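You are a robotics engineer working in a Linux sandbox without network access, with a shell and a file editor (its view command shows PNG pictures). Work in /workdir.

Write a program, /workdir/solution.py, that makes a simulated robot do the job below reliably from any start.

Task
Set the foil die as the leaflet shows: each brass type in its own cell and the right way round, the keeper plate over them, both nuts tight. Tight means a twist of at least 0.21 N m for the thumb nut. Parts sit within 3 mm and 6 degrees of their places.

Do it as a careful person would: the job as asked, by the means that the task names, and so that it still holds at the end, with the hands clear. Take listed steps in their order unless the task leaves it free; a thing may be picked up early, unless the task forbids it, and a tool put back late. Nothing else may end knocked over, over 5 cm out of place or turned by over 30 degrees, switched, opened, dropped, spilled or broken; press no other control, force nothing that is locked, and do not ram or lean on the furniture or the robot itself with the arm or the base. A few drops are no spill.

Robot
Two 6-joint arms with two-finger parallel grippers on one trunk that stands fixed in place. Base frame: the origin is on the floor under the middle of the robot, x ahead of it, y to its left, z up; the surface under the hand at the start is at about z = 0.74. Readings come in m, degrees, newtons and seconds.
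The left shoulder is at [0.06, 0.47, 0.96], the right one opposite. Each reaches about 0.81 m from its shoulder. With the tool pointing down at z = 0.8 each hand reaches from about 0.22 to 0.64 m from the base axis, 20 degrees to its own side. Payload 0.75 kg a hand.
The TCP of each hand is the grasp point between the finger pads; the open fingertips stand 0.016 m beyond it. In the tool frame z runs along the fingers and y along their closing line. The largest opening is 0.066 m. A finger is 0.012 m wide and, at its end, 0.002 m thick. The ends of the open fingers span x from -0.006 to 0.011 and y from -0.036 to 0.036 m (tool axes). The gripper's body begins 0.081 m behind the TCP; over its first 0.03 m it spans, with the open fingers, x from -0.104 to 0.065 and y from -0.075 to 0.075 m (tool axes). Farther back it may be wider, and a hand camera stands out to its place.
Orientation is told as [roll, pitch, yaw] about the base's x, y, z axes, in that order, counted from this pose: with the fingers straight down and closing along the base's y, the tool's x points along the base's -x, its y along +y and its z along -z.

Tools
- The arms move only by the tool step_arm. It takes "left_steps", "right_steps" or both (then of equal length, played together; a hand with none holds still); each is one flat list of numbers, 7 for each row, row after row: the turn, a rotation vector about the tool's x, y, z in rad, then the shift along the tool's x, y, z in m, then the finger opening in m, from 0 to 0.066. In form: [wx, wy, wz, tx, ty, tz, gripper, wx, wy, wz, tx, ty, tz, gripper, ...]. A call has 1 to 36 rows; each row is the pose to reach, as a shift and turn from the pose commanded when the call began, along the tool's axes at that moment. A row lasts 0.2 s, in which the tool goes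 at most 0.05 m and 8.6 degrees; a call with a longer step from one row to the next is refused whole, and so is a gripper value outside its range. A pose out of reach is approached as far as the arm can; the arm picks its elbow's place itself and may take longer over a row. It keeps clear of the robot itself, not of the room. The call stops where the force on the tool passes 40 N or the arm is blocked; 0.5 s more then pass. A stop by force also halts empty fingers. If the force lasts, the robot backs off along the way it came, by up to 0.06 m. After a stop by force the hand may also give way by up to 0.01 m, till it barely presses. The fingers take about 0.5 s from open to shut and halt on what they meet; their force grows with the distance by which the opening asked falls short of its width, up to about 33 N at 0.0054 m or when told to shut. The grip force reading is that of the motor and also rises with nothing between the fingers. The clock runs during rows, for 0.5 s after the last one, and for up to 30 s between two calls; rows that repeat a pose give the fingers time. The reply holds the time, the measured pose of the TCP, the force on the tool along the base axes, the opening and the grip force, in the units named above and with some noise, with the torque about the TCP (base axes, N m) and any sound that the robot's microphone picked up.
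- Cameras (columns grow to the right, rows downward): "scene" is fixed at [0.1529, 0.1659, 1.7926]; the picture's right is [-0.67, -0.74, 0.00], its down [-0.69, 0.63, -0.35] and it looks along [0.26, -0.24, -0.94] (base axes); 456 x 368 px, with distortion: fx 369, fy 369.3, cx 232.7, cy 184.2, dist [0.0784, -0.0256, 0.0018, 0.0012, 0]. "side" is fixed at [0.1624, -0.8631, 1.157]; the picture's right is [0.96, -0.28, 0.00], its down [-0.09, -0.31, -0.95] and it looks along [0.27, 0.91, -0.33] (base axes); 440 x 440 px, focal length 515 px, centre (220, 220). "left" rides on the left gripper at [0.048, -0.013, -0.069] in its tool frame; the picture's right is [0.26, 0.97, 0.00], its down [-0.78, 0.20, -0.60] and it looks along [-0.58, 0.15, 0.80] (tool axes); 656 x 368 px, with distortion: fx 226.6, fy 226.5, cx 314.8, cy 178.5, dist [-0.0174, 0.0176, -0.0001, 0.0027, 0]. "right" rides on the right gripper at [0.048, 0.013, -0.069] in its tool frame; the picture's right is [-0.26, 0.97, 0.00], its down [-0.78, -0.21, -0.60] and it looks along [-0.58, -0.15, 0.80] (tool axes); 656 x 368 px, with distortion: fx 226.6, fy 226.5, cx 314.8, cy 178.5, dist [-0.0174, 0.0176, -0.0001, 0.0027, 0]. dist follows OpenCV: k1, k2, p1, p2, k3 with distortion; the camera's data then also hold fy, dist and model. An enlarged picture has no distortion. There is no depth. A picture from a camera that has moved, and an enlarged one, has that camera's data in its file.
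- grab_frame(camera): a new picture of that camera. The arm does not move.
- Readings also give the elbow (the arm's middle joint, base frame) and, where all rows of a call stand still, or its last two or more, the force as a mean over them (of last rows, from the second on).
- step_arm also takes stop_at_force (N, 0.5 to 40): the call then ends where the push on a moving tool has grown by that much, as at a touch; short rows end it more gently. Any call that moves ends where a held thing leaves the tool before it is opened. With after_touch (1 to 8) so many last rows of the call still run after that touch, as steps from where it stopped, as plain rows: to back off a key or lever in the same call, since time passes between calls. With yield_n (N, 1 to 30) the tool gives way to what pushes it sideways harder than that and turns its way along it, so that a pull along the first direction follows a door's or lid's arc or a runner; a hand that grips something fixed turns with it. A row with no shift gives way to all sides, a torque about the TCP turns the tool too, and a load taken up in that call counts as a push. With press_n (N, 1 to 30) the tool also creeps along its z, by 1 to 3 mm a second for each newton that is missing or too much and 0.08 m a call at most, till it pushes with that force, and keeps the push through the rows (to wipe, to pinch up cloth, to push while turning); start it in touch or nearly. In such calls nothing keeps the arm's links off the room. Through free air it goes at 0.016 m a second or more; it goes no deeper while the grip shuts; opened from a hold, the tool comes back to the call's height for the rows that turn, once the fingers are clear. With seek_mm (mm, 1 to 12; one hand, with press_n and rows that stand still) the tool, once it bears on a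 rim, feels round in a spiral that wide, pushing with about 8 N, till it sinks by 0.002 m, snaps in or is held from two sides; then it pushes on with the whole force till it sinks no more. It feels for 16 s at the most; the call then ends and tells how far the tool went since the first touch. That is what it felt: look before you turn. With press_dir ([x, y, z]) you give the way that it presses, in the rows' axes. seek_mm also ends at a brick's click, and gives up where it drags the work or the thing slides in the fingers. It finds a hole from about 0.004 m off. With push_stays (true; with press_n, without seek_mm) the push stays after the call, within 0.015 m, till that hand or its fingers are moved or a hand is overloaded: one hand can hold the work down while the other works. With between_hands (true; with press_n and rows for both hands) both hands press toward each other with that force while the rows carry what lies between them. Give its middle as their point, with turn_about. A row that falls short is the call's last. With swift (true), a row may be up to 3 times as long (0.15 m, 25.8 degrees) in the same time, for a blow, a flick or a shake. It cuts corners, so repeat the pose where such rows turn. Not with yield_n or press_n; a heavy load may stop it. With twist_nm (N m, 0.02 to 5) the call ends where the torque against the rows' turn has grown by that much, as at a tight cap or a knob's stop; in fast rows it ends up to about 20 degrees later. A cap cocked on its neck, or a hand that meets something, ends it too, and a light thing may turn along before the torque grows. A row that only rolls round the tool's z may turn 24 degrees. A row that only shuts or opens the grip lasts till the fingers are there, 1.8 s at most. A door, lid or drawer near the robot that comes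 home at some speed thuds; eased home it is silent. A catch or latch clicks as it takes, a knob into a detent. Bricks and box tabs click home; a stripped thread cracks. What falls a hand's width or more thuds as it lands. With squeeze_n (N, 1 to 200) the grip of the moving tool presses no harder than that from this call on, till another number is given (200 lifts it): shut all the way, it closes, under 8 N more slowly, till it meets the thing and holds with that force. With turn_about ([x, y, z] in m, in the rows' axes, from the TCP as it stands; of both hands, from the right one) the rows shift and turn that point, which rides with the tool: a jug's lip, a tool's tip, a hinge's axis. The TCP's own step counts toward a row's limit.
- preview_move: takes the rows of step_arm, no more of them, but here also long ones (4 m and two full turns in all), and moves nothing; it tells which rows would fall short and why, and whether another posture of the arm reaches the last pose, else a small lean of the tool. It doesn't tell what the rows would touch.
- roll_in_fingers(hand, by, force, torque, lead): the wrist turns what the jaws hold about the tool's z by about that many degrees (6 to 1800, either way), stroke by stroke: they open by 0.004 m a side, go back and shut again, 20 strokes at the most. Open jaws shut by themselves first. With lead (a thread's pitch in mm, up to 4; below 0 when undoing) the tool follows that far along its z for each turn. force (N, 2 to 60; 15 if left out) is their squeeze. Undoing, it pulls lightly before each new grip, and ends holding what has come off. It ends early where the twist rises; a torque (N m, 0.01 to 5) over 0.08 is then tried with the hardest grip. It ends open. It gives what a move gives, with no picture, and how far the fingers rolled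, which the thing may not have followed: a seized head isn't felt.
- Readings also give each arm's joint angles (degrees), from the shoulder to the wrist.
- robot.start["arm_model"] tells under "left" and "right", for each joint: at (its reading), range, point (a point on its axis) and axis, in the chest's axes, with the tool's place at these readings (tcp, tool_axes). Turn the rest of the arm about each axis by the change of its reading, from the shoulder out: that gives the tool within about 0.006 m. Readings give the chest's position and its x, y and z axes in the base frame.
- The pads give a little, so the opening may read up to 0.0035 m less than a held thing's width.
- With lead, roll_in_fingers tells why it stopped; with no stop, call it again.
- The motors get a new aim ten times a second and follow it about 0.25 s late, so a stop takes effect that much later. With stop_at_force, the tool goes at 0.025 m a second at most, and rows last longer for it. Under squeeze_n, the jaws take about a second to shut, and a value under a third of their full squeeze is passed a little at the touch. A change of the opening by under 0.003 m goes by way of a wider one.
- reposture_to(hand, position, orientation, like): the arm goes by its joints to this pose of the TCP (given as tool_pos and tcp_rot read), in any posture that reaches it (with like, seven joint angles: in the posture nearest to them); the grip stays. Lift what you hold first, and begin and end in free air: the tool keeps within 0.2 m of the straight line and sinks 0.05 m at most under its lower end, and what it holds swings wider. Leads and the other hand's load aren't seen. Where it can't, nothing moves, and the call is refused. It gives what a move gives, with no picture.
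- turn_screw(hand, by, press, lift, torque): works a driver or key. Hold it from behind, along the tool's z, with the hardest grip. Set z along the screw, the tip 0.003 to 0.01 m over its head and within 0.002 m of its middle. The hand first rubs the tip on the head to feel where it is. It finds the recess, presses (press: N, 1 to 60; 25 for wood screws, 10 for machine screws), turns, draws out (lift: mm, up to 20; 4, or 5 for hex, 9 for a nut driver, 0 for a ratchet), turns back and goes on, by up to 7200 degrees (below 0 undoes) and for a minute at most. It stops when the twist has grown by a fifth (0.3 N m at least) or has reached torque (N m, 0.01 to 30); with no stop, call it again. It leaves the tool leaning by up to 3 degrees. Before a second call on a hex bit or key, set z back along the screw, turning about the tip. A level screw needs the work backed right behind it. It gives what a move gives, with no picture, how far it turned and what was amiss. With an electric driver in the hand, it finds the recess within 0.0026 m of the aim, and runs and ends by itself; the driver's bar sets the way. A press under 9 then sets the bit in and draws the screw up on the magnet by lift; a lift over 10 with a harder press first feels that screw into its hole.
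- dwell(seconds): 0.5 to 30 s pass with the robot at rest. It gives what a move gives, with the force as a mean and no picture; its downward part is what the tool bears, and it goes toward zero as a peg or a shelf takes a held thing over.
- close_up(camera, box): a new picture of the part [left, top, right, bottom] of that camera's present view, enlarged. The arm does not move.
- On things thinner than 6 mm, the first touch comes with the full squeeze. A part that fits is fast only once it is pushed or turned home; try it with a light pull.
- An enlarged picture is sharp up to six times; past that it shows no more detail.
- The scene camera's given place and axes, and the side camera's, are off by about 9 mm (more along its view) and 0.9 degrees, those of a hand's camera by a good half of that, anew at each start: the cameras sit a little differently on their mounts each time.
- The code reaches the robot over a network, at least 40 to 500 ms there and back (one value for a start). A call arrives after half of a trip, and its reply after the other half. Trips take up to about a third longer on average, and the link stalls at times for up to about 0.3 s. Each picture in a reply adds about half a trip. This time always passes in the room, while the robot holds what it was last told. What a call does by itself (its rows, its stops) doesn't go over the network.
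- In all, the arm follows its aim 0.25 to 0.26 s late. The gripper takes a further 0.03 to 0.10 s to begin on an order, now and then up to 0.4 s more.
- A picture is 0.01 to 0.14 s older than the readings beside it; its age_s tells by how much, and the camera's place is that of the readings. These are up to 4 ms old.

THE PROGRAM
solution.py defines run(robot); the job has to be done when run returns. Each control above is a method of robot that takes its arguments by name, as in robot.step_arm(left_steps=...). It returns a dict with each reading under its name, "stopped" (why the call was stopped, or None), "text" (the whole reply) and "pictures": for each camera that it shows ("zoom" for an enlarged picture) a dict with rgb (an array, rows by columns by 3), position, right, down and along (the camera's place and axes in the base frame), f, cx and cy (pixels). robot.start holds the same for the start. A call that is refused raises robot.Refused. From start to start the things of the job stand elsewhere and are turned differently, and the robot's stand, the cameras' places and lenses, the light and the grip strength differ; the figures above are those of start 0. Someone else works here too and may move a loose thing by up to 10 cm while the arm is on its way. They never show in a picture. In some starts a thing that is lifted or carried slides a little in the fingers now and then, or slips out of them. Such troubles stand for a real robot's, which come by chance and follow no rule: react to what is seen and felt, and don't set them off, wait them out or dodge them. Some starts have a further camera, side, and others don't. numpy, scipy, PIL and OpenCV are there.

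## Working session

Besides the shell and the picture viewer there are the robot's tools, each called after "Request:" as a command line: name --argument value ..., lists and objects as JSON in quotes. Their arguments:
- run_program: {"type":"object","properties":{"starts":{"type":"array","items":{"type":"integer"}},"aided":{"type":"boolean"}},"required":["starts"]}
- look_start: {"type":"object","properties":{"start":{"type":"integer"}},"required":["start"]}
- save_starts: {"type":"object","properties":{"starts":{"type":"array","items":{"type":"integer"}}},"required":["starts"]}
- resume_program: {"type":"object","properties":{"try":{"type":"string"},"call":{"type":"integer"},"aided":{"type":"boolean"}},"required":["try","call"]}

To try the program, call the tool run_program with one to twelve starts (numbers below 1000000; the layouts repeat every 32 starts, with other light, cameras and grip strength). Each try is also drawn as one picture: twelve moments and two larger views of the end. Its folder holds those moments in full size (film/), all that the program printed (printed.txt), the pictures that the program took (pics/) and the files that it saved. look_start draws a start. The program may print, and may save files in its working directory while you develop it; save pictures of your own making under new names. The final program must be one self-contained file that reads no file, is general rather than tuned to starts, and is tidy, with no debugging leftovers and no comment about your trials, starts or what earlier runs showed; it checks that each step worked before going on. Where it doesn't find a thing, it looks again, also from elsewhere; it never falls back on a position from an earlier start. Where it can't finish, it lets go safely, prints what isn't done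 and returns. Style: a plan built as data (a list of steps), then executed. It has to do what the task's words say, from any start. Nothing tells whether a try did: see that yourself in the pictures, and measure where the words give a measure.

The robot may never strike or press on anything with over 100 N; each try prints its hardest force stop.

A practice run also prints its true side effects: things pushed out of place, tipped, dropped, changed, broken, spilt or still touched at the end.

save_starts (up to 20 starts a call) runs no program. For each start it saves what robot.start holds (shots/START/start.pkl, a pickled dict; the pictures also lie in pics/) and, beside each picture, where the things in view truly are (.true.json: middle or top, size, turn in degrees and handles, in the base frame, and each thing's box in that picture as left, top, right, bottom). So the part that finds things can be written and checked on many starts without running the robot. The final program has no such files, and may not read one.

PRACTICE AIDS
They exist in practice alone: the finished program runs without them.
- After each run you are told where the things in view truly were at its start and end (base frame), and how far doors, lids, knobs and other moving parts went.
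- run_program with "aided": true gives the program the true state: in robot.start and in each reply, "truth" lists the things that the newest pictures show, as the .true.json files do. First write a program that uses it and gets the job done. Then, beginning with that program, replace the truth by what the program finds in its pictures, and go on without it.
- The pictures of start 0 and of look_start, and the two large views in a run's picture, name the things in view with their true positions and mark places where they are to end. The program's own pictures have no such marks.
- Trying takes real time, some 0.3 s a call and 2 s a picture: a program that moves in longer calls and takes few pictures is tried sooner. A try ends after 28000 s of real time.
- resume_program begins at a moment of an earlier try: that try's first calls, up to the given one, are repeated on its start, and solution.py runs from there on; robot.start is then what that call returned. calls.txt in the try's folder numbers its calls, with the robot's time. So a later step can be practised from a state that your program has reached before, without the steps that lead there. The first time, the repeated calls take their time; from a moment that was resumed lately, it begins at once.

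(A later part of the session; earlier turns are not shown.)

```bash
cd /workdir && cat src/30_view.py src/40_die.py src/45_type.py src/47_keeper_nut.py src/50_calibration.py
```

```text
# ---------------------------------------------------------------- pictures

CHANNELS = {"grey": (0.34, 0.33, 0.33), "red": (1, 0, 0), "blue": (0, 0, 1), "warm": (0.7, 0.5, -1.2),
            "cool": (-1, 0, 1.3)}


class View:
    """A picture without distortion, and its camera's pose."""

    def __init__(self, picture, pose):
        self.rgb, self.pose = picture["rgb"], pose
        self.f, self.centre = picture["f"], np.array([picture["cx"], picture["cy"]])
        self.size = np.array(self.rgb.shape[1::-1])
        self.hidden = np.zeros(self.rgb.shape[:2], np.uint8)
        self.channels = {}

    def pixels(self, points):
        p = carry(inv(self.pose), points)
        return self.f * p[..., :2] / np.maximum(p[..., 2:], 0.002) + self.centre

    def on_level(self, pixels, z):
        """Where these pixels' rays meet the height z."""
        flat_rays = (np.asarray(pixels, float) - self.centre) / self.f
        rays = np.concatenate([flat_rays, np.ones_like(flat_rays[..., :1])], -1) @ self.pose[:3, :3].T
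        return self.pose[:3, 3] + rays * (z - self.pose[2, 3]) / np.minimum(rays[..., 2:], -1e-3)

    def box_round(self, points, margin):
        if points is None:
            return [0, 0, *self.size.tolist()]
        points = np.reshape(points, (-1, 1, 3)) + box_corners([-margin] * 3, [margin] * 3)
        u = np.clip(self.pixels(points.reshape(-1, 3)), 0, self.size)
        half = self.size / 2 * np.clip((np.ptp(u, axis=0) / self.size).max(), 1 / 6, 1)
        middle = np.clip((u.min(0) + u.max(0)) / 2, half, self.size - half)
        return np.clip([middle - half, middle + half], 0, self.size).ravel().tolist()

    def hull(self, points, into):
        u = np.clip(self.pixels(points), -5000, 5000)
        return cv2.fillConvexPoly(into, cv2.convexHull(np.round(u).astype(np.int32)), 1)

    def hide(self, points):
        """Marks what lies behind a convex body as unseen."""
        self.hull(points, self.hidden)

    def sees(self, pixels, hidden=None, rim=3):
        u = np.round(pixels).astype(int)
        inside = ((u >= rim) & (u < self.size - rim)).all(-1)
        u = np.clip(u, 0, self.size - 1)
        return inside & ((self.hidden if hidden is None else hidden)[u[..., 1], u[..., 0]] == 0)

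    def channel(self, name, blur=0.8):
        if (name, blur) not in self.channels:
            self.channels[name, blur] = cv2.GaussianBlur(self.rgb @ np.float32(CHANNELS[name]), (0, 0), blur)
        return self.channels[name, blur]

    def distance(self, pose):
        return max(norm(pose[:3, 3] - self.pose[:3, 3]), 0.02)

    def reaches(self, pose, first):
        """Search widths in pixels for a fit that begins `first` metres off."""
        return np.geomspace(max(2.5, first * self.f / self.distance(pose)), 2, 4).round()

    def plan(self, channel, pose, half, cell, border=0):
        """The picture redrawn on the plane of `pose`; columns go along its x, rows along its y."""
        k = np.array([[self.f, 0, self.centre[0]], [0, self.f, self.centre[1]], [0, 0, 1]])
        count = 2 * np.round(np.array(half) / cell).astype(int) + 1
        grid = np.array([[cell, 0, -cell * (count[0] // 2)], [0, cell, -cell * (count[1] // 2)], [0, 0, 1]])
        shrink = self.f * cell / self.distance(pose)
        image = self.channel(channel, max(0.8, round(0.4 * shrink)))
        return cv2.warpPerspective(image, k @ (inv(self.pose) @ pose)[:3][:, [0, 1, 3]] @ grid, tuple(count.tolist()),
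                                   flags=cv2.WARP_INVERSE_MAP | cv2.INTER_LINEAR, borderValue=border)


def edge(a, b, bright, step, trim=0.0):
    """Points along a line, each with the line's direction and the side on which the picture is brighter."""
    a, b = np.array(a, float), np.array(b, float)
    length = norm(b - a)
    count = max(1, int((length - 2 * trim) / step))
    along = trim + (np.arange(count) + 0.5) / count * (length - 2 * trim)
    return np.column_stack([a + np.outer(along, b - a) / length, np.tile(np.r_[(b - a) / length, bright], (count, 1))])


def outline(corners, z, sign, step, trim=0.0):
    """The edges of a level, anticlockwise polygon; sign 1 where it is brighter outside."""
    corners = np.array(corners, float)
    return np.vstack([edge([*a, z], [*b, z], sign * np.array([b[1] - a[1], a[0] - b[0], 0]) / norm(b - a), step, trim)
                      for a, b in zip(corners, np.roll(corners, -1, 0))])


def rectangle(x, y, half_x, half_y):
    return np.array([[x - half_x, y - half_y], [x + half_x, y - half_y], [x + half_x, y + half_y],
                     [x - half_x, y + half_y]])


def ring(x, y, z, radius, sign, count=24):
    c, s = np.cos(np.arange(count) * 2 * np.pi / count), np.sin(np.arange(count) * 2 * np.pi / count)
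    return np.column_stack([x + radius * c, y + radius * s, z + 0 * c, -s, c, 0 * c, sign * c, sign * s, 0 * c])


def find_edges(view, pose, edges, channel, reach, hidden=None):
    """Looks across each model edge for a step in the picture.

    Gives the model points for which one was found, its pixels and normals, and how many points were in sight.
    """
    u = view.pixels(carry(pose, edges[:, :3]))
    sight = view.sees(u, hidden)
    edges, u = edges[sight], u[sight]
    if not len(edges):
        return edges[:, :3], u, u, 0
    along, bright = (view.pixels(carry(pose, edges[:, :3] + edges[:, k:k + 3] * 1e-4)) - u for k in (3, 6))
    along /= norm(along, axis=1)[:, None] + 1e-12
    normal = along[:, ::-1] * (-1, 1)
    normal *= np.sign((normal * bright).sum(1))[:, None]
    offsets = np.arange(-reach - 1.5, reach + 1.51, 0.5)
    profile = 0
    for aside in (-1.5, 0, 1.5):
        at = np.float32(u[:, None] + normal[:, None] * offsets[:, None] + along[:, None] * aside)
        profile += cv2.remap(view.channel(channel), at, None, cv2.INTER_LINEAR, borderMode=cv2.BORDER_REPLICATE) / 3
    slope, offsets = profile[:, 4:] - profile[:, :-4], offsets[2:-2]
    k = np.clip(np.argmax(slope * np.exp(-0.5 * (offsets / reach) ** 2), 1), 1, len(offsets) - 2)
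    a, b, c = (slope[np.arange(len(k)), k + d] for d in (-1, 0, 1))
    offset = offsets[k] + 0.25 * np.clip((a - c) / np.minimum(a - 2 * b + c, -1e-6), -2, 2)
    good = (b > 5) & (b >= a) & (b >= c)
    return edges[good, :3], (u + normal * offset[:, None])[good], normal[good], len(edges)


class Fit:
    """A body's pose fitted to edges in pictures.

    `model(view, pose)` lists (edges, channel, hidden); `spread` is the doubt of the first guess in the body's
    axes, in m and rad; `reaches` are the search widths in pixels, round after round.
    """

    def __init__(self, views, guess, model, spread, reaches=(8, 5, 3, 2)):
        prior = np.diag(1 / np.square(spread))
        self.pose, self.count, self.share, self.weight = guess, 0, 0.0, prior
        for reach in reaches:
            found = [(view, *find_edges(view, self.pose, edges, channel, reach, hidden))
                     for view in views for edges, channel, hidden in model(view, self.pose)]
            if sum(len(f[1]) for f in found) < 8:
                self.count, self.share = 0, 0.0
                return
            for _ in range(4):
                r, jac = (np.concatenate(part) for part in zip(*(self.linearise(*f[:4]) for f in found)))
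                w = 1 / (1 + (r / (0.3 * reach)) ** 2) / max(0.4 * reach, 1.2) ** 2
                self.weight = jac.T @ (jac * w[:, None]) + prior
                pull = jac.T @ (w * r) + prior @ to_twist(inv(guess) @ self.pose)
                self.pose = self.pose @ from_twist(-np.linalg.solve(self.weight, pull))
            self.count = int((abs(r) < 1).sum())
            self.share = self.count / sum(f[4] for f in found)

    def linearise(self, view, points, pixels, normals):
        m = inv(view.pose) @ self.pose
        p = carry(m, points)
        ray = p[:, :2] / p[:, 2:]
        slope = np.column_stack([normals, -(normals * ray).sum(1)]) * view.f / p[:, 2:] @ m[:3, :3]
        return ((view.f * ray + view.centre - pixels) * normals).sum(1), np.hstack([slope, np.cross(points, slope)])


def spread(across, up, tilt, yaw):
    """A pose's doubt from mm and degrees."""
    return np.array([across * MM, across * MM, up * MM, tilt * DEG, tilt * DEG, yaw * DEG])


def best_match(plan, template, cell):
    """A template's best score on a plan, and its offset there from the middle."""
    scores = cv2.matchTemplate(plan, template, cv2.TM_CCOEFF_NORMED)
    _, best, _, at = cv2.minMaxLoc(scores)
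    return best, (np.array(at) - np.array(scores.shape[::-1]) // 2) * cell


def match_turned(view, channel, pose, half, cell, template, yaws, scales=(1,), border=0):
    """Slides a template over a plane at several turns and scales; gives (score, pose) for each, best first."""
    results = []
    for yaw in yaws:
        for scale in scales:
            plane = pose @ turn(2, yaw)
            plane[:3, 3] += (pose[:3, 3] - view.pose[:3, 3]) * (1 / scale - 1)
            score, offset = best_match(view.plan(channel, plane, half, cell, border), template, cell)
            results.append((score, plane @ shift(*offset)))
    return sorted(results, key=lambda result: -result[0])


def drawing(half, cell, ground, shapes):
    """A template: polygons, each with its brightness, on a plain ground."""
    count = 2 * np.round(np.array(half) / cell).astype(int) + 1
    image = np.full(count[::-1] * 4, ground, np.float32)
    for corners, value in shapes:
        at = (np.array(corners) / cell + count / 2) * 4 - 0.5
        cv2.fillPoly(image, [np.round(at * 16).astype(np.int32)], value, shift=4)
    return cv2.resize(image, tuple(count.tolist()), interpolation=cv2.INTER_AREA)


# ---------------------------------------------------------------- the die
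# Its frame: the middle of its top face, x away from the robot, y to the left.

DIE_HALF, DIE_HEIGHT = (0.06, 0.14), 0.0174
CELL_HALF, CELL_PITCH, CELL_DEPTH = (0.0156, 0.00864), 0.02012, 0.0074
CELLS = ([(0.031, (3.5 - k) * CELL_PITCH) for k in range(8)] + [(-0.031, (2 - k) * CELL_PITCH) for k in range(5)])
STUDS, STUD_HEIGHT = [(0, 0.121), (0, -0.121)], 0.02
DIE_BOXES = ([((-DIE_HALF[0], -DIE_HALF[1], -DIE_HEIGHT), (*DIE_HALF, 0)), ((-0.05, -0.165, -0.02), (0.05, 0.165, -0.01))]
             + [((x - 0.004, y - 0.004, 0), (x + 0.004, y + 0.004, STUD_HEIGHT)) for x, y in STUDS])
DIE_CORNERS = box_corners((-DIE_HALF[0], -DIE_HALF[1], 0), (*DIE_HALF, 0))
DIE_RIM = outline(rectangle(0, 0, *DIE_HALF), 0, -1, 0.005)
CELL_RIMS = [outline(rectangle(*cell, *CELL_HALF), 0, 1, 0.003, 0.001) for cell in CELLS]


def die_template(cell):
    return drawing(np.add(DIE_HALF, 0.015), cell, 0,
                   [(rectangle(0, 0, *DIE_HALF), 1)] + [(rectangle(*c, *CELL_HALF), 0.3) for c in CELLS])


def die_model(filled=()):
    edges = np.vstack([DIE_RIM] + [rim for k, rim in enumerate(CELL_RIMS) if k not in filled])
    return lambda view, pose: [(edges, "grey", None)]


def search_die(view, guess, room, yaws, scales):
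    """The empty die's best fit, from a rough guess."""
    cell = 0.002
    starts = match_turned(view, "red", guess, np.add(DIE_HALF, room), cell, die_template(cell),
                          yaws, scales, border=50)
    fits = [Fit([view], pose @ shift(y=aside), die_model(), spread(30, 30, 10, 10), (10, 7, 5, 3, 2))
            for _, pose in starts[:3] for aside in (0, -CELL_PITCH, CELL_PITCH)]
    return max(fits, key=lambda fit: fit.count)


# ---------------------------------------------------------------- the types
# A type's frame: the middle of its sole, x toward the head of its glyph, z up.

FOOT = ((-0.015, -0.008, 0), (0.015, 0.008, 0.007))
BODY = ((-0.011, -0.008, 0), (0.011, 0.008, 0.025))
FACE = 0.0265
TYPE_CORNERS = np.vstack([box_corners(*FOOT), box_corners(*BODY)])

# Outlines of the glyphs as cast (mirrored), in tenths of a mm; a slash begins a hole.
GLYPH_OUTLINES = {
    "A": "91,-18 91,18 -91,69 -91,38 -46,26 -46,-26 -91,-38 -91,-69 / 58,0 -15,-18 -15,18",
    "B": "91,15 87,34 79,46 69,55 58,59 33,59 19,54 11,46 5,38 -2,53 -13,63 -27,68 -47,69 -59,66 -68,62 -80,50 "
         "-88,34 -91,17 -91,-69 91,-69 / -62,-36 -62,13 -60,22 -52,31 -39,35 -32,35 -23,32 -16,25 -11,11 -12,-36 / "
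         "18,-36 18,11 23,19 28,24 34,26 49,25 55,22 60,16 62,8 62,-36",
    "C": "-67,-51 -52,-60 -24,-68 25,-68 43,-64 56,-59 76,-44 89,-19 92,-8 90,20 85,36 76,49 63,60 47,67 41,67 "
         "32,41 46,34 52,27 58,18 61,10 61,-3 57,-16 44,-28 27,-35 8,-38 -18,-37 -31,-34 -43,-28 -52,-20 -60,-6 "
         "-61,9 -54,25 -45,34 -28,41 -39,68 -44,69 -61,61 -73,51 -82,40 -89,25 -92,13 -90,-13 -84,-30 -77,-41",
    "I": "91,-20 91,20 -91,20 -91,-20",
    "K": "91,-37 11,-37 91,27 91,65 15,4 -91,70 -91,32 -10,-19 -26,-37 -91,-37 -91,-69 91,-69",
    "M": "91,-30 -37,0 91,30 91,69 -91,69 -91,43 44,43 -91,11 -91,-11 44,-43 -91,-43 -91,-69 91,-69",
    "N": "91,-69 91,-29 -43,38 91,38 91,69 -91,69 -91,29 42,-38 -91,-38 -91,-69",
    "R": "91,-69 91,20 87,34 82,44 73,53 59,60 50,62 30,62 21,61 2,53 -5,48 -14,31 -91,70 -91,33 -24,0 -24,-36 "
         "-91,-36 -91,-69 / 10,14 13,20 17,25 29,30 41,30 49,27 58,17 61,9 61,-36 9,-36",
    "S": "-76,-52 -70,-58 -51,-68 -44,-69 -36,-37 -47,-32 -56,-24 -62,-12 -63,11 -60,20 -54,30 -47,35 -36,36 "
         "-27,32 -19,21 -4,-33 2,-44 10,-53 20,-58 33,-62 54,-61 66,-56 79,-46 85,-36 91,-11 91,16 85,40 76,52 "
         "63,61 49,64 41,33 52,28 59,20 64,7 64,-7 61,-16 56,-23 50,-28 41,-28 33,-26 27,-20 9,40 1,53 -5,59 "
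         "-18,67 -27,69 -45,69 -61,65 -77,53 -85,41 -88,30 -91,15 -91,-18 -85,-38",
    "o": "-24,-51 -10,-54 9,-54 31,-48 38,-43 47,-34 52,-24 56,-9 56,8 52,26 40,43 28,50 14,54 -10,54 -20,52 "
         "-34,46 -47,33 -54,19 -56,9 -56,-10 -49,-30 -45,-36 -35,-45 / -35,4 -30,15 -22,21 -6,24 4,25 24,20 31,15 "
         "35,5 35,-3 32,-12 24,-20 13,-23 -11,-24 -21,-21 -31,-14 -35,-7",
    "8": "-72,-54 -62,-59 -52,-63 -32,-64 -21,-61 -11,-55 -4,-48 4,-33 10,-43 18,-52 34,-58 47,-60 63,-56 70,-52 "
         "80,-43 86,-33 90,-19 92,9 85,33 73,50 63,56 53,58 32,58 18,51 11,44 6,34 -2,45 -14,57 -23,61 -42,64 "
         "-61,60 -73,52 -82,42 -88,28 -91,17 -90,-19 -82,-42 / -62,-16 -65,-10 -65,7 -62,16 -53,24 -40,26 -20,23 "
         "-14,17 -10,9 -9,-8 -12,-16 -19,-22 -26,-26 -45,-26 -52,-24 / 20,-13 17,-6 17,6 22,16 25,19 32,22 54,20 "
         "58,18 64,11 66,4 66,-5 61,-16 58,-19 48,-23 36,-23 25,-18",
    "diamond": "92,0 0,70 -92,0 0,-70 / -35,0 0,26 35,0 0,-26",
}
GLYPHS = {name: [np.array([point.split(",") for point in loop.split()], float) / 1e4 for loop in text.split("/")]
          for name, text in GLYPH_OUTLINES.items()}
GLYPH_EDGES = {name: np.vstack([outline(loop, FACE, -1, 0.001) for loop in loops]) for name, loops in GLYPHS.items()}
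# The leaflet's setting, cell by cell: the far row from left to right, then the near row.
SETTING = ["K", "S", "A", "C", "M", "I", "R", "B", "diamond", "8", "o", "N", "diamond"]
EITHER_WAY_ROUND = ("I", "N", "o", "diamond")


def box_silhouette(low, high, eye, step):
    """The edges of a box that stand against the background as seen from `eye`."""
    sides, middle, edges = np.array([low, high]), np.add(low, high) / 2, []
    facing = np.array([eye < sides[0], eye > sides[1]])
    for axis, m, n in itertools.product(range(3), (0, 1), (0, 1)):
        i, j = (axis + 1) % 3, (axis + 2) % 3
        if facing[m, i] != facing[n, j]:
            ends = sides.copy()
            ends[:, i], ends[:, j] = sides[m, i], sides[n, j]
            edges.append(edge(*ends, middle - ends.mean(0), step, 0.0007))
    return np.vstack(edges)


def beside(view, pose, edges, corners):
    """Those edge points that lie off a convex body in the picture."""
    hull = cv2.convexHull(np.float32(view.pixels(carry(pose, corners))))
    points = view.pixels(carry(pose, edges[:, :3] - 0.03 * edges[:, 6:]))
    return edges[[cv2.pointPolygonTest(hull, u, False) < 0 for u in points.tolist()]]


def type_silhouette(view, pose):
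    eye = (inv(pose) @ view.pose)[:3, 3]
    return np.vstack([beside(view, pose, box_silhouette(*box, eye, 0.0012), box_corners(*other))
                      for box, other in ((FOOT, BODY), (BODY, FOOT))])


def type_model(glyph):
    def model(view, pose):
        face_shows = (inv(pose) @ view.pose)[2, 3] > FACE + 0.015
        return [(type_silhouette(view, pose), "warm", None)] + [(GLYPH_EDGES[glyph], "red", None)] * int(face_shows)
    return model


@functools.lru_cache(None)
def glyph_template(glyph, cell):
    return drawing((0.01, 0.0072), cell, 0, [(loop, float(k == 0)) for k, loop in enumerate(GLYPHS[glyph])])


def glyph_likeness(view, pose, glyph):
    """How well the picture shows this glyph on a type at this pose; 1 at best."""
    cell = 0.00025
    face = view.plan("red", pose @ shift(z=FACE), (0.01, 0.0072), cell)
    return float(cv2.matchTemplate(face, glyph_template(glyph, cell), cv2.TM_CCOEFF_NORMED)[0, 0])


def read_type(view, guess, room, glyphs=tuple(GLYPHS), yaws=np.arange(0, 360, 10) * DEG, doubt=spread(3, 1.5, 0.5, 8)):
    """The type within `room` of a guessed pose: its likeness, glyph and fit."""
    cell, matches = 0.0006, []
    for yaw in yaws:
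        face = guess @ turn(2, yaw) @ shift(z=FACE)
        plan = view.plan("red", face, np.add((0.01, 0.0072), room), cell)
        for glyph in glyphs:
            score, offset = best_match(plan, glyph_template(glyph, cell), cell)
            matches.append((score, glyph, face @ shift(*offset, -FACE)))
    matches.sort(key=lambda match: -match[0])
    results, tried = [], []
    for score, glyph, pose in matches:
        if len(tried) == 4 or score < matches[0][0] - 0.2:
            break
        if not any(glyph == other and pose[:3, 0] @ ahead > 0.8 for other, ahead in tried):
            tried.append((glyph, pose[:3, 0]))
            fit = Fit([view], pose, type_model(glyph), doubt, view.reaches(pose, 0.0012))
            results.append((glyph_likeness(view, fit.pose, glyph), glyph, fit))
    return max(results, key=lambda result: result[0])


# ---------------------------------------------------------------- the keeper and the nuts
# The keeper's frame: the middle of its top face, x toward the long window. A nut's: the middle of its sole.

KEEPER_HALF, KEEPER_THICKNESS, RAIL_HEIGHT = (0.054, 0.138), 0.0035, 0.014
WINDOWS = [rectangle(0.031, 0, 0.0124, 0.0795), rectangle(-0.031, 0, 0.0124, 0.0497)]
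PLATE = ((-KEEPER_HALF[0], -KEEPER_HALF[1], -KEEPER_THICKNESS), (*KEEPER_HALF, 0))
HANDLE = ((-0.007, -0.016, 0), (0.007, 0.016, 0.01))
RACK = ((-0.058, -0.106, 0), (0.058, 0.106, RAIL_HEIGHT))
KEEPER_WEIGHT = 2.3
NUT_RADIUS, NUT_HEIGHT, PITCH = 0.014, 0.02, 0.00125
NUT = ((-0.0125, -0.0125, 0), (0.0125, 0.0125, NUT_HEIGHT))
NUT_EDGES = np.vstack([ring(0, 0, NUT_HEIGHT, 0.01293, -1, 48), ring(0, 0, NUT_HEIGHT, 0.0045, 1)])


def keeper_model(view, pose):
    """The plate's outline and windows: the lower edge of each wall that faces the camera, else the upper one."""
    eye, edges = (inv(pose) @ view.pose)[:3, 3], []
    for corners, sign in ((rectangle(0, 0, *KEEPER_HALF), 1), (WINDOWS[0], -1), (WINDOWS[1], -1)):
        rim = outline(corners, 0, sign, 0.004, 0.003)
        rim[:, 2] -= KEEPER_THICKNESS * (((eye - rim[:, :3]) * rim[:, 6:]).sum(1) > 0)
        edges.append(rim)
    return [(np.vstack(edges), "blue", None)]


def search_keeper(view, guess, room, yaws, doubt=spread(5, 5, 1, 3)):
    cell = 0.002
    template = drawing(np.add(KEEPER_HALF, 0.008), cell, 1,
                       [(rectangle(0, 0, *KEEPER_HALF), 0)] + [(window, 0.7) for window in WINDOWS])
    starts = match_turned(view, "cool", guess, np.add(KEEPER_HALF, room) + 0.008, cell, template, yaws, border=80)
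    return max((Fit([view], pose, keeper_model, doubt, view.reaches(pose, 0.005)) for _, pose in starts[:3]),
               key=lambda fit: fit.count)


def read_nut(view, guess, room, doubt=spread(3, 1.5, 0.5, 0.1)):
    """The nut within `room` of a guessed pose: its likeness and fit."""
    cell = 0.0005
    template = drawing((0.016, 0.016), cell, 0, [(NUT_EDGES[:48, :2], 1), (NUT_EDGES[48:, :2], 0)])
    score, face = match_turned(view, "red", guess @ shift(z=NUT_HEIGHT), np.add((0.016, 0.016), room), cell,
                               template, [0])[0]
    pose = face @ shift(z=-NUT_HEIGHT)
    return score, Fit([view], pose, lambda *_: [(NUT_EDGES, "red", None)], doubt, view.reaches(pose, 0.0015))


# ---------------------------------------------------------------- calibration

def finger_model(opening):
    """The fingertips' outline as the hand's camera sees it, in the tool frame."""
    y = opening / 2
    one = np.vstack([edge((0.009, y + 0.0016, 0.016), (0.0132, y + 0.0098, -0.004), (0.3, 1, 0.3), 0.0015, 0.001),
                     edge((-0.001, y, 0.016), (-0.0073, y + 0.00174, -0.004), (-0.5, -1, 0), 0.0015, 0.001),
                     edge((-0.001, y, 0.016), (0.009, y, 0.016), (0, -1, 0.5), 0.0008, 0.001)])
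    edges = np.vstack([one, one * np.tile((1, -1, 1), 3)])
    return lambda view, pose: [(edges, "blue", np.zeros_like(view.hidden))]


def calibrate_fingers(arm):
    """Finds where the fingertips truly are as seen from the hand's camera, against the mat."""
    view = arm.look(carry(arm.tool(), finger_points(OPEN)[:, :2].reshape(-1, 3)), 0.012)
    model = finger_model(arm.reading("opening"))
    steps = (-0.006, 0, 0.006)
    fits = [Fit([view], view.pose @ shift(x, y, z) @ inv(arm.told_mount), model, spread(10, 10, 0.5, 0.5),
                (24, 14, 8, 4, 2)) for x in steps for y in steps for z in steps]
    best = max(fits, key=lambda fit: fit.count)
    dbg('fingers', arm.side, best.count, best.share, to_twist(inv(view.pose) @ best.pose @ arm.told_mount) * 1000)
    if best.share < 0.6:
        raise Trouble(f"the {arm.side} fingertips are not seen")
    arm.tool_in_camera = inv(view.pose) @ best.pose


def fit_joints(arm, die, sightings):
    """Fits the arm's errors to sightings of the die; gives each sighting's misfit in standard deviations."""
    doubt = np.r_[spread(15, 8, 0.7, 1.5), np.array([2, 1.5, 1.5, 3, 3, 3]) * DEG, spread(6, 6, 0.6, 0.6)]

    def residual(errors):
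        arm.set_errors(errors)
        misses = [scale @ to_twist(inv(die) @ arm.camera(q) @ seen) for q, seen, scale in sightings]
        return np.r_[np.ravel(misses), errors / doubt]

    errors = least_squares(residual, arm.errors, 5, soft=3)
    return norm(residual(errors)[:-18].reshape(-1, 6), axis=1)


def sighting(arm, view, fit):
    doubt = inv(fit.weight) + np.diag(spread(0.4, 0.4, 0.15, 0.12) ** 2)
    return arm.q, inv(view.pose) @ fit.pose, np.linalg.cholesky(inv(doubt)).T
```

```bash
cd /workdir && cat src/60_bench.py src/70_types.py
```

```text
# ---------------------------------------------------------------- the bench

HOVER = 0.05
TABLE_MIDDLE, TABLE_HALF = (0.47, 0), (0.29, 0.62)
PLATFORM = ((-0.5, -1, 0), (0.175, 1, 0.85))


class Part:
    """A loose thing: the boxes that it fills, where it was last seen, and whether it is in its place."""

    def __init__(self, name, boxes):
        self.name, self.boxes = name, boxes
        self.pose, self.done = None, False
        self.points = np.array([point for low, high in boxes for point in itertools.product(
            *(np.linspace(a, b, int((b - a) / 0.025) + 2) for a, b in zip(low, high)))])


class Obstacles:
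    """Boxes, each given with the pose of its body."""

    def __init__(self, bodies):
        boxes = [(pose, np.array(box)) for pose, boxes in bodies for box in boxes]
        self.inverses = inv(np.array([pose @ shift(*box.mean(0)) for pose, box in boxes]))
        self.halves = np.array([(box[1] - box[0]) / 2 for _, box in boxes])

    def gap(self, points):
        """The least distance of these points from any box."""
        local = points @ self.inverses[:, :3, :3].transpose(0, 2, 1) + self.inverses[:, None, :3, 3]
        beyond = abs(local) - self.halves[:, None]
        return (norm(np.maximum(beyond, 0), axis=2) + np.minimum(beyond.max(2), 0)).min()


class Bench:
    """What is known of the bench, and the looks and free moves that all steps share."""

    def __init__(self, robot):
        self.robot = robot
        self.arms = [Arm(robot, side) for side in SIGN]
        self.scene = camera_pose(robot.start["pictures"]["scene"])
        self.die, self.fixed = None, [(np.eye(4), [PLATFORM, ((-1, -1, 0), (2, 1, TABLE))])]
        self.types = [Part(glyph, [FOOT, BODY, ((-0.009, -0.007, 0.02), (0.009, 0.007, FACE))]) for glyph in SETTING]
        self.nuts = [Part("nut", [NUT]) for _ in STUDS]
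        self.keeper = Part("keeper", [PLATE, HANDLE])
        self.working, self.load, self.hold = None, None, None

    def lying(self, but=None):
        """The parts whose places are known and that no hand holds."""
        return [part for part in self.types + self.nuts + [self.keeper]
                if part.pose is not None and part not in (but, self.load)]

    def obstacles(self, but=None):
        return Obstacles(self.fixed + [(part.pose, part.boxes) for part in self.lying(but)])

    def park(self, arm):
        q = arm.joints(shift(0.3, 0.58 * SIGN[arm.side], 0.95) @ leaning(0, 10 * DEG))
        if self.die is None:
            arm.reposture(q)
        else:
            self.travel(arm, q)
        self.working = None

    def travel(self, arm, q, hold=2):
        """Swings an arm to joint angles in an arc that clears everything; the other arm makes room first."""
        if self.working not in (None, arm):
            self.park(self.working)
        self.working = arm
        points, obstacles = hand_points(max(arm.opening, 0.02)), self.obstacles()
        if self.load:
            points = np.vstack([points, carry(inv(self.hold), self.load.points)])
        need = min(0.025, *(obstacles.gap(carry(arm.tool(end), points)) - 0.002 for end in (arm.q, q)))
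        for rise in (0, 2, 4, 7, 11, 16, 23, 32):
            path = arm.arc(q, rise * DEG)
            if all(obstacles.gap(carry(arm.tool(way), points)) > need for way in path):
                return arm.follow(path, hold)
        raise Trouble(f"no free way for the {arm.side} arm")

    def stands(self, arm, target, distances, room):
        """Viewpoints on a target that leave the open hand this much room."""
        obstacles = self.obstacles()
        return [(q, slant) for q, slant in arm.viewpoints(target, distances)
                if obstacles.gap(carry(arm.tool(q), hand_points(OPEN))) > room]

    def stand(self, arm, target, distance, slant):
        """The nearest viewpoint on a target with about this slant."""
        stands = self.stands(arm, target, (distance, distance + 0.06), 0.03)
        if not stands:
            raise Trouble(f"the {arm.side} hand finds no place to look from")
        return min(stands, key=lambda stand: 0.2 * norm(stand[0] - arm.q) + 2 * abs(stand[1] - slant))[0]

    def overlook(self, points=None, margin=0.0):
        """A picture from the scene camera, enlarged round these points."""
        box = View(self.robot.start["pictures"]["scene"], self.scene).box_round(points, margin)
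        return View(self.robot.close_up(camera="scene", box=box)["pictures"]["zoom"], self.scene)

    def look_at(self, arm, part, margin):
        """A picture of a part from a hand's camera, with the parts before it marked as hiding."""
        view = arm.look(carry(part.pose, part.points), margin)
        for other in self.lying(part):
            if other is not self.keeper and view.distance(other.pose) < view.distance(part.pose):
                view.hide(carry(other.pose, other.points))
        return view

    def find_die(self):
        """Parks the arms and finds the die and the keeper from above; all places then count from this die."""
        for arm in self.arms:
            self.park(arm)
        top, cell = TABLE + DIE_HEIGHT, 0.004
        for _ in range(3):
            rough = match_turned(self.overlook(), "red", flat(*TABLE_MIDDLE, top), (0.25, 0.45), cell,
                                 die_template(cell), np.arange(-20, 21, 4) * DEG, border=50)[0][1]
            view = self.overlook(carry(rough, DIE_CORNERS), 0.03)
            fit = search_die(view, rough, 0.03, np.arange(-4, 5, 2) * DEG, (1,))
            if fit.share > 0.5:
                break
        else:
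            raise Trouble("the die is not found")
        self.die = flat(*view.on_level(view.pixels(fit.pose[:3, 3]), top), yaw_of(fit.pose))
        self.scene = frame(pos=(self.die - fit.pose)[:3, 3]) @ self.scene
        self.find_keeper()
        x, y = self.keeper.pose[:2, 3]
        leaflet = shift(x + 0.072, y, TABLE) @ turn(1, 24 * DEG)
        self.fixed += [(self.die, DIE_BOXES), (leaflet, [((0, -0.33, 0), (0.1, 0.33, 0.4))]),
                       (flat(x, y, TABLE, yaw_of(self.keeper.pose)), [RACK])]

    def find_keeper(self):
        guess = flat(*carry(self.die, (0.15, 0, 0))[:2], TABLE + RAIL_HEIGHT + KEEPER_THICKNESS)
        for room in (0.08, 0.16, 0.25):
            rough = search_keeper(self.overlook(guess[:3, 3], 0.1 + room), guess, room, np.arange(-40, 41, 4) * DEG).pose
            fit = search_keeper(self.overlook(carry(rough, self.keeper.points), 0.015), rough, 0.012, (-0.03, 0, 0.03))
            dbg('find keeper', fit.count, round(fit.share, 2), mmdeg(fit.pose))
            if fit.share > 0.4:
                self.keeper.pose = fit.pose
                return
        raise Trouble("the keeper is not found")

    def calibrate(self, side):
        """Views the empty die from very different postures, and fits an arm's errors to what is seen."""
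        arm = self.arms[list(SIGN).index(side)]
        calibrate_fingers(arm)
        stands = np.array([q for q, slant in self.stands(arm, self.die[:3, 3], (0.2, 0.28), 0.06) if slant < 52 * DEG])
        chosen = [stands[np.argmin(norm(stands - arm.q, axis=1))]]
        while len(chosen) < 10:
            apart = norm((stands[:, None] - chosen) * (3, 2, 2, 1, 1, 0.4), axis=2).min(1)
            chosen.append(stands[np.argmax(apart)])
        sightings = []
        while chosen:
            self.travel(arm, chosen.pop(int(np.argmin([abs(q - arm.q).sum() for q in chosen]))))
            view = arm.look(carry(self.die, DIE_CORNERS), 0.03 if len(sightings) < 3 else 0.008)
            fit = Fit([view], self.die, die_model(), spread(10, 10, 3, 3), (12, 8, 5, 3, 2))
            if fit.share < 0.6:
                fit = search_die(view, self.die, 0.07, np.arange(-12, 13, 3) * DEG, (0.92, 1, 1.08))
            dbg('die', side, fit.count, round(fit.share, 2), mmdeg(inv(self.die) @ fit.pose))
            if fit.share > 0.6 and fit.count > 100:
                sightings.append(sighting(arm, view, fit))
                misfit = fit_joints(arm, self.die, sightings)
        if len(sightings) < 6:
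            raise Trouble(f"the {side} camera does not find the die")
        dbg('misfit', misfit, arm.errors * np.repeat([1000, 1 / DEG, 1 / DEG, 1 / DEG, 1000, 1 / DEG], 3))

    def bright_spots(self, view):
        """Places on the open mat where something small stands out, the clearest first."""
        cell = 0.002
        red = view.plan("red", flat(*TABLE_MIDDLE, TABLE + 0.02), TABLE_HALF, cell, border=100)
        red = np.log(cv2.GaussianBlur(red, (0, 0), 3) + 5)
        lift = red - cv2.morphologyEx(red, cv2.MORPH_OPEN, np.ones((25, 25)))
        rows, columns = np.nonzero((lift == cv2.dilate(lift, np.ones((13, 13)))) & (lift > 0.15))
        order = np.argsort(-lift[rows, columns])
        spots = np.column_stack([columns, rows])[order] * cell - TABLE_HALF + TABLE_MIDDLE
        fixed = Obstacles(self.fixed[1:])
        return [spot for spot in spots if fixed.gap(np.array([[*spot, TABLE + 0.008]])) > 0.002]

    def survey(self):
        """Finds the loose types and nuts from above."""
        if self.working:
            self.park(self.working)
        spots, found = self.bright_spots(self.overlook()), []
        while spots:
            view = self.overlook(np.array([*spots[0], TABLE]), 0.02)
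            shown = [k == 0 or view.sees(view.pixels([*spot, TABLE + 0.02]), rim=0.03 * view.f / view.distance(self.die))
                     for k, spot in enumerate(spots)]
            for spot in itertools.compress(spots, shown):
                score, name, fit = read_type(view, flat(*spot, TABLE), 0.014)
                if score < 0.8:
                    name, (score, fit) = "nut", read_nut(view, flat(*spot, TABLE), 0.014)
                dbg('spot', spot * 1000, name, round(score, 2), round(fit.share, 2), fit.pose[:3, 3] * 1000)
                if score > 0.8 and all(norm(fit.pose[:3, 3] - pose[:3, 3]) > 0.012 for _, pose in found):
                    found.append((name, fit.pose))
            spots = [spot for spot, seen in zip(spots, shown) if not seen]
        for part in self.types + self.nuts:
            if not part.done:
                poses = [k for k, (name, _) in enumerate(found) if name == part.name]
                part.pose = found.pop(poses[0])[1] if poses else None


# ---------------------------------------------------------------- gripping, and setting the types

Grip = collections.namedtuple("Grip", "hold width lean cost")


def type_grips():
    """Ways to hold a type: by the ends or by the sides of its body, with the hand slanting more or less."""
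    return [Grip(shift(z=0.014) @ leaning(heading * DEG, lean * DEG) @ inv(TIP), 0.022 if heading % 180 else 0.016,
                 lean * DEG, 0.3 * (heading % 180 == 0) + 0.2 * (lean < 0) + 0.5 * (abs(lean - 10) / 40) ** 2)
            for heading in (90, -90, 0, 180) for lean in (-28, -14, 0, 12, 22, 29, 35, 42, 50)]


def nut_grips():
    return [Grip(shift(z=0.0105) @ leaning(heading * DEG, lean * DEG) @ inv(TIP), 2 * NUT_RADIUS, lean * DEG,
                 0.5 * (lean / 40) ** 2) for heading in range(0, 360, 30) for lean in (0, 10, 20, 30, 40, 50)]


FINGER_ROOM = 0.014


class Handling(Bench):
    """Picking up, putting down and passing on."""

    def grip_cost(self, arm, grip, pose, obstacles):
        """How awkward it is for an arm to hold a part at this pose; infinite where it cannot."""
        tool = pose @ grip.hold
        q = arm.joints(tool)
        if q is None or arm.joints(shift(z=HOVER) @ tool) is None:
            return np.inf
        hand = carry(tool, hand_points(grip.width + FINGER_ROOM))
        gap = min(obstacles.gap(hand), obstacles.gap(hand + 0.015 * UP))
        if gap < 0.002:
            return np.inf
        return 0.002 * max(0, 40 - q[2] / DEG) ** 2 + 50 * max(0, 0.008 - gap) + 0.1 * q[3] ** 2 + 0.02 * q[5] ** 2

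    def free_spots(self, part):
        """Open places on the mat for putting a part down: one that both arms reach, and one near each."""
        obstacles = Obstacles(self.fixed[1:] + [(other.pose, other.boxes) for other in self.lying(part)])
        grid = np.array([(x, y, TABLE + 0.005) for x in np.arange(0.26, 0.47, 0.02) for y in np.arange(-0.4, 0.41, 0.02)])
        crowding = np.array([6 * max(0, 0.06 - obstacles.gap(point[None])) for point in grid])
        return [grid[np.argmin(norm(grid[:, :2] - wish, axis=1) + crowding), :2]
                for wish in ((0.3, 0), (0.33, 0.18), (0.33, -0.18))]

    def route(self, part, grips, final_cost, rests):
        """The first move of the cheapest way to a part's place: arm, grip, and where to put it down (None: there)."""
        options = list(itertools.product(self.arms, grips))
        obstacles = self.obstacles(part)

        def costs(pose):
            return np.array([grip.cost / 2 + self.grip_cost(arm, grip, pose, obstacles) for arm, grip in options])

        first, last = costs(part.pose), np.array([final_cost(*option) for option in options])
        if (first + last).min() < 1.5:
            return *options[np.argmin(first + last)], None
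        stops = [flat(*spot, TABLE) @ rest for spot in self.free_spots(part) for rest in rests]
        at_stops = np.array([costs(stop) for stop in stops])
        onward = 1.5 + (at_stops + last).min(1)
        onward = np.minimum(onward, 1.5 + ((at_stops[:, None] + at_stops).min(2) + onward).min(1))
        total = np.vstack([first + at_stops + onward[:, None], first + last])
        if np.isinf(total.min()):
            raise Trouble(f"no hand can bring the {part.name} to its place")
        stop, option = np.unravel_index(total.argmin(), total.shape)
        return *options[option], (stops + [None])[stop]

    def refind(self, arm, part):
        """Measures a part's pose from the hand above it."""
        for room in (0.012, 0.04):
            view = self.look_at(arm, part, room)
            if part is self.keeper:
                fit = Fit([view], part.pose, keeper_model, spread(4, 2, 0.5, 2), (12, 8, 5, 3, 2))
                score = 2 * fit.share
            elif part in self.nuts:
                score, fit = read_nut(view, part.pose, room)
            else:
                score, _, fit = read_type(view, part.pose, room, (part.name,))
            dbg('refind', part.name, round(score, 2), fit.count, round(fit.share, 2), mmdeg(inv(part.pose) @ fit.pose))
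            keep('refind ' + part.name, view, fit.pose)
            if score > 0.8:
                flipped = part.name in EITHER_WAY_ROUND and fit.pose[:3, 0] @ part.pose[:3, 0] < 0
                part.pose = fit.pose @ turn(2, np.pi * flipped)
                return
        part.pose = None
        raise Trouble(f"the {part.name} is not where it was")

    def check_grip(self, arm, width):
        if abs(arm.reading("opening") - (width - 0.0015)) > 0.003:
            raise Trouble(f"the {self.load.name} is not in the {arm.side} hand")

    def pick_up(self, arm, part, grip):
        arm.opening = grip.width + FINGER_ROOM
        self.travel(arm, arm.joints(shift(z=HOVER) @ part.pose @ grip.hold))
        self.refind(arm, part)
        if np.isinf(self.grip_cost(arm, grip, part.pose, self.obstacles(part))):
            raise Trouble(f"the {part.name} needs another grip")
        pose = part.pose @ grip.hold
        arm.glide(shift(z=0.025) @ pose, pose, step=0.006)
        arm.settle(pose, 0.0015, 2)
        dbg('at grip', mmdeg(inv(part.pose) @ arm.tool() @ inv(grip.hold)))
        arm.set_opening(0)
        dbg('gripped', arm.reading("opening"), arm.reading("grip_force"))
        self.load, self.hold = part, inv(part.pose) @ arm.tool()
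        self.check_grip(arm, grip.width)
        arm.weight = KEEPER_WEIGHT * (part is self.keeper)
        arm.glide(shift(z=HOVER) @ arm.tool(), step=0.008, hold=2)
        self.check_grip(arm, grip.width)

    def load_pose(self, arm):
        return arm.tool() @ inv(self.hold)

    def measure_hold(self, arm):
        """Measures how the part sits in the fingers."""
        part = self.load
        part.pose = self.load_pose(arm)
        view = self.look_at(arm, part, 0.004)
        if part is self.keeper:
            score, fit = 0, Fit([view], part.pose, keeper_model, spread(2, 2, 2, 1), (12, 8, 5, 3, 2))
        elif part in self.nuts:
            score, fit = read_nut(view, part.pose, 0.005, spread(2, 2, 3, 0.1))
        else:
            score, _, fit = read_type(view, part.pose, 0.005, (part.name,), (0,), spread(2, 2, 3, 2))
        dbg('hold', part.name, round(score, 2), fit.count, round(fit.share, 2), mmdeg(inv(part.pose) @ fit.pose), arm.reading("opening"))
        keep('hold ' + part.name, view, fit.pose)
        if fit.share > 0.4:
            self.hold = inv(fit.pose) @ arm.tool()

    def let_go(self, arm, width):
        """Opens the fingers and draws the hand up."""
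        self.load.pose = self.load_pose(arm)
        arm.set_opening(width + 0.008)
        self.load, arm.weight = None, 0
        arm.glide(shift(z=0.015) @ arm.tool(), shift(z=0.04) @ arm.tool(), step=0.007, hold=2)

    def put_down(self, arm, grip, pose):
        self.travel(arm, arm.joints(shift(z=HOVER) @ pose @ self.hold, 0))
        self.measure_hold(arm)
        arm.glide(shift(z=0.006) @ pose @ self.hold, step=0.008, hold=0)
        arm.glide(shift(z=-0.002) @ pose @ self.hold, step=0.003, free=False)
        dbg('put', mmdeg(inv(pose) @ self.load_pose(arm)))
        part = self.load
        self.let_go(arm, grip.width)
        part.pose = flat(*part.pose[:2, 3], TABLE, yaw_of(part.pose))


class Typesetting(Handling):
    def seat(self, cell):
        return self.die @ shift(*CELLS[cell], -CELL_DEPTH)

    def entry(self, arm, aside, height, slant):
        """A type's pose over its seat, slanting so that its corner toward the robot and the arm's side is lowest."""
        sign = SIGN[arm.side]
        return (shift(-aside, sign * aside, CELL_DEPTH + height) @ turn(0, -sign * slant * 7 * DEG)
                @ turn(1, -slant * 4 * DEG))

    def setting_cost(self, arm, grip, cell, obstacles):
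        """Types go in held by their ends, with the hand's camera on the arm's own side."""
        sign, side = SIGN[arm.side], grip.hold[1, 0]
        if not 0 <= grip.lean < 36 * DEG or abs(side) < 0.5 or (side * sign < 0 and SETTING[cell] not in EITHER_WAY_ROUND):
            return np.inf
        neighbour = carry(self.seat(cell), (0, sign * CELL_PITCH, 0))
        crowded = any(part.done and norm(part.pose[:3, 3] - neighbour) < 0.005 for part in self.types)
        pose = self.seat(cell) @ shift(z=0.003) @ turn(2, np.pi * (side * sign < 0))
        return (grip.cost / 2 + self.grip_cost(arm, grip, pose, obstacles)
                + crowded * (max(0, grip.lean / DEG - 12) / 8) ** 2)

    def measure_die(self, arm):
        """The die's pose as this arm sees it from where it is now."""
        view = arm.look(carry(self.die, DIE_CORNERS), 0)
        for part in self.lying(self.keeper) + [self.load] * bool(self.load):
            view.hide(carry(part.pose, part.points))
        fit = Fit([view], self.die, die_model(), spread(1, 1, 0.25, 0.25), (6, 4, 3, 2))
        dbg('die', fit.count, round(fit.share, 2), mmdeg(inv(self.die) @ fit.pose))
        keep('die', view, fit.pose)
        return fit.pose if fit.share > 0.4 else self.die

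    def insert(self, arm, grip, cell):
        """Dips the type's lowest corner into the cell, slides it to the walls, and rights it as it sinks."""
        part = self.load
        if (self.hold[1, 0] * SIGN[arm.side]) < 0:
            self.hold = turn(2, np.pi) @ self.hold
        self.travel(arm, arm.joints(self.seat(cell) @ self.entry(arm, 0, 0.034, 1) @ self.hold, 0))
        self.measure_hold(arm)
        seat = self.measure_die(arm) @ inv(self.die) @ self.seat(cell)

        def tool(aside, height, slant):
            return seat @ self.entry(arm, aside * MM, height * MM, slant) @ self.hold

        arm.glide(tool(-1.2, 22, 1), tool(-1.2, 5, 1), step=0.005, hold=3)
        dbg('entry', mmdeg(inv(seat) @ self.load_pose(arm)))
        arm.settle(tool(-1.2, 5, 1), 0.0013)
        dbg('entry', mmdeg(inv(seat) @ self.load_pose(arm)))
        arm.glide(tool(-1.2, -1.5, 1), step=0.002, free=False)
        dbg('down ', mmdeg(inv(seat) @ self.load_pose(arm)), arm.reading("contact_force"))
        arm.glide(tool(1.6, -4, 1), step=0.001, free=False)
        dbg('slide', mmdeg(inv(seat) @ self.load_pose(arm)), arm.reading("contact_force"))
        arm.glide(tool(0.6, -7, 0.4), tool(0, -9, 0), step=0.002, free=False)
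        dbg('home ', mmdeg(inv(seat) @ self.load_pose(arm)), arm.reading("contact_force"))
        if (inv(seat) @ self.load_pose(arm))[2, 3] > 0.005:
            arm.glide(tool(0, 30, 0), step=0.005)
            return False
        self.let_go(arm, grip.width)
        part.pose = seat
        view = self.look_at(arm, part, 0.006)
        score, _, fit = read_type(view, seat, 0.005, (part.name,), (0,), spread(2, 3, 3, 2))
        dbg('seated', part.name, round(score, 2), fit.count, round(fit.share, 2), mmdeg(inv(seat) @ fit.pose))
        keep('seated ' + part.name, view, fit.pose)
        part.pose, part.done = self.seat(cell), True
        return True

    def set_type(self, cell):
        if not any(part.name == SETTING[cell] and not part.done and part.pose is not None for part in self.types):
            self.survey()
        part = next((part for part in self.types if part.name == SETTING[cell] and not part.done and part.pose is not None), None)
        if part is None:
            raise Trouble(f"the {SETTING[cell]} is not found")
        for _ in range(5):
            obstacles = Obstacles(self.fixed)
            arm, grip, stop = self.route(part, type_grips(), lambda a, g: self.setting_cost(a, g, cell, obstacles),
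                                         [turn(2, yaw * DEG) for yaw in range(0, 360, 20)])
            dbg('MOVE', part.name, arm.side, 'lean', round(grip.lean / DEG), grip.width, part.pose[:2, 3], None if stop is None else (stop[:2, 3], round(yaw_of(stop) / DEG)))
            self.pick_up(arm, part, grip)
            if stop is not None:
                self.put_down(arm, grip, stop)
            else:
                for _ in range(3):
                    if self.insert(arm, grip, cell):
                        return
                raise Trouble("does not go in")
```

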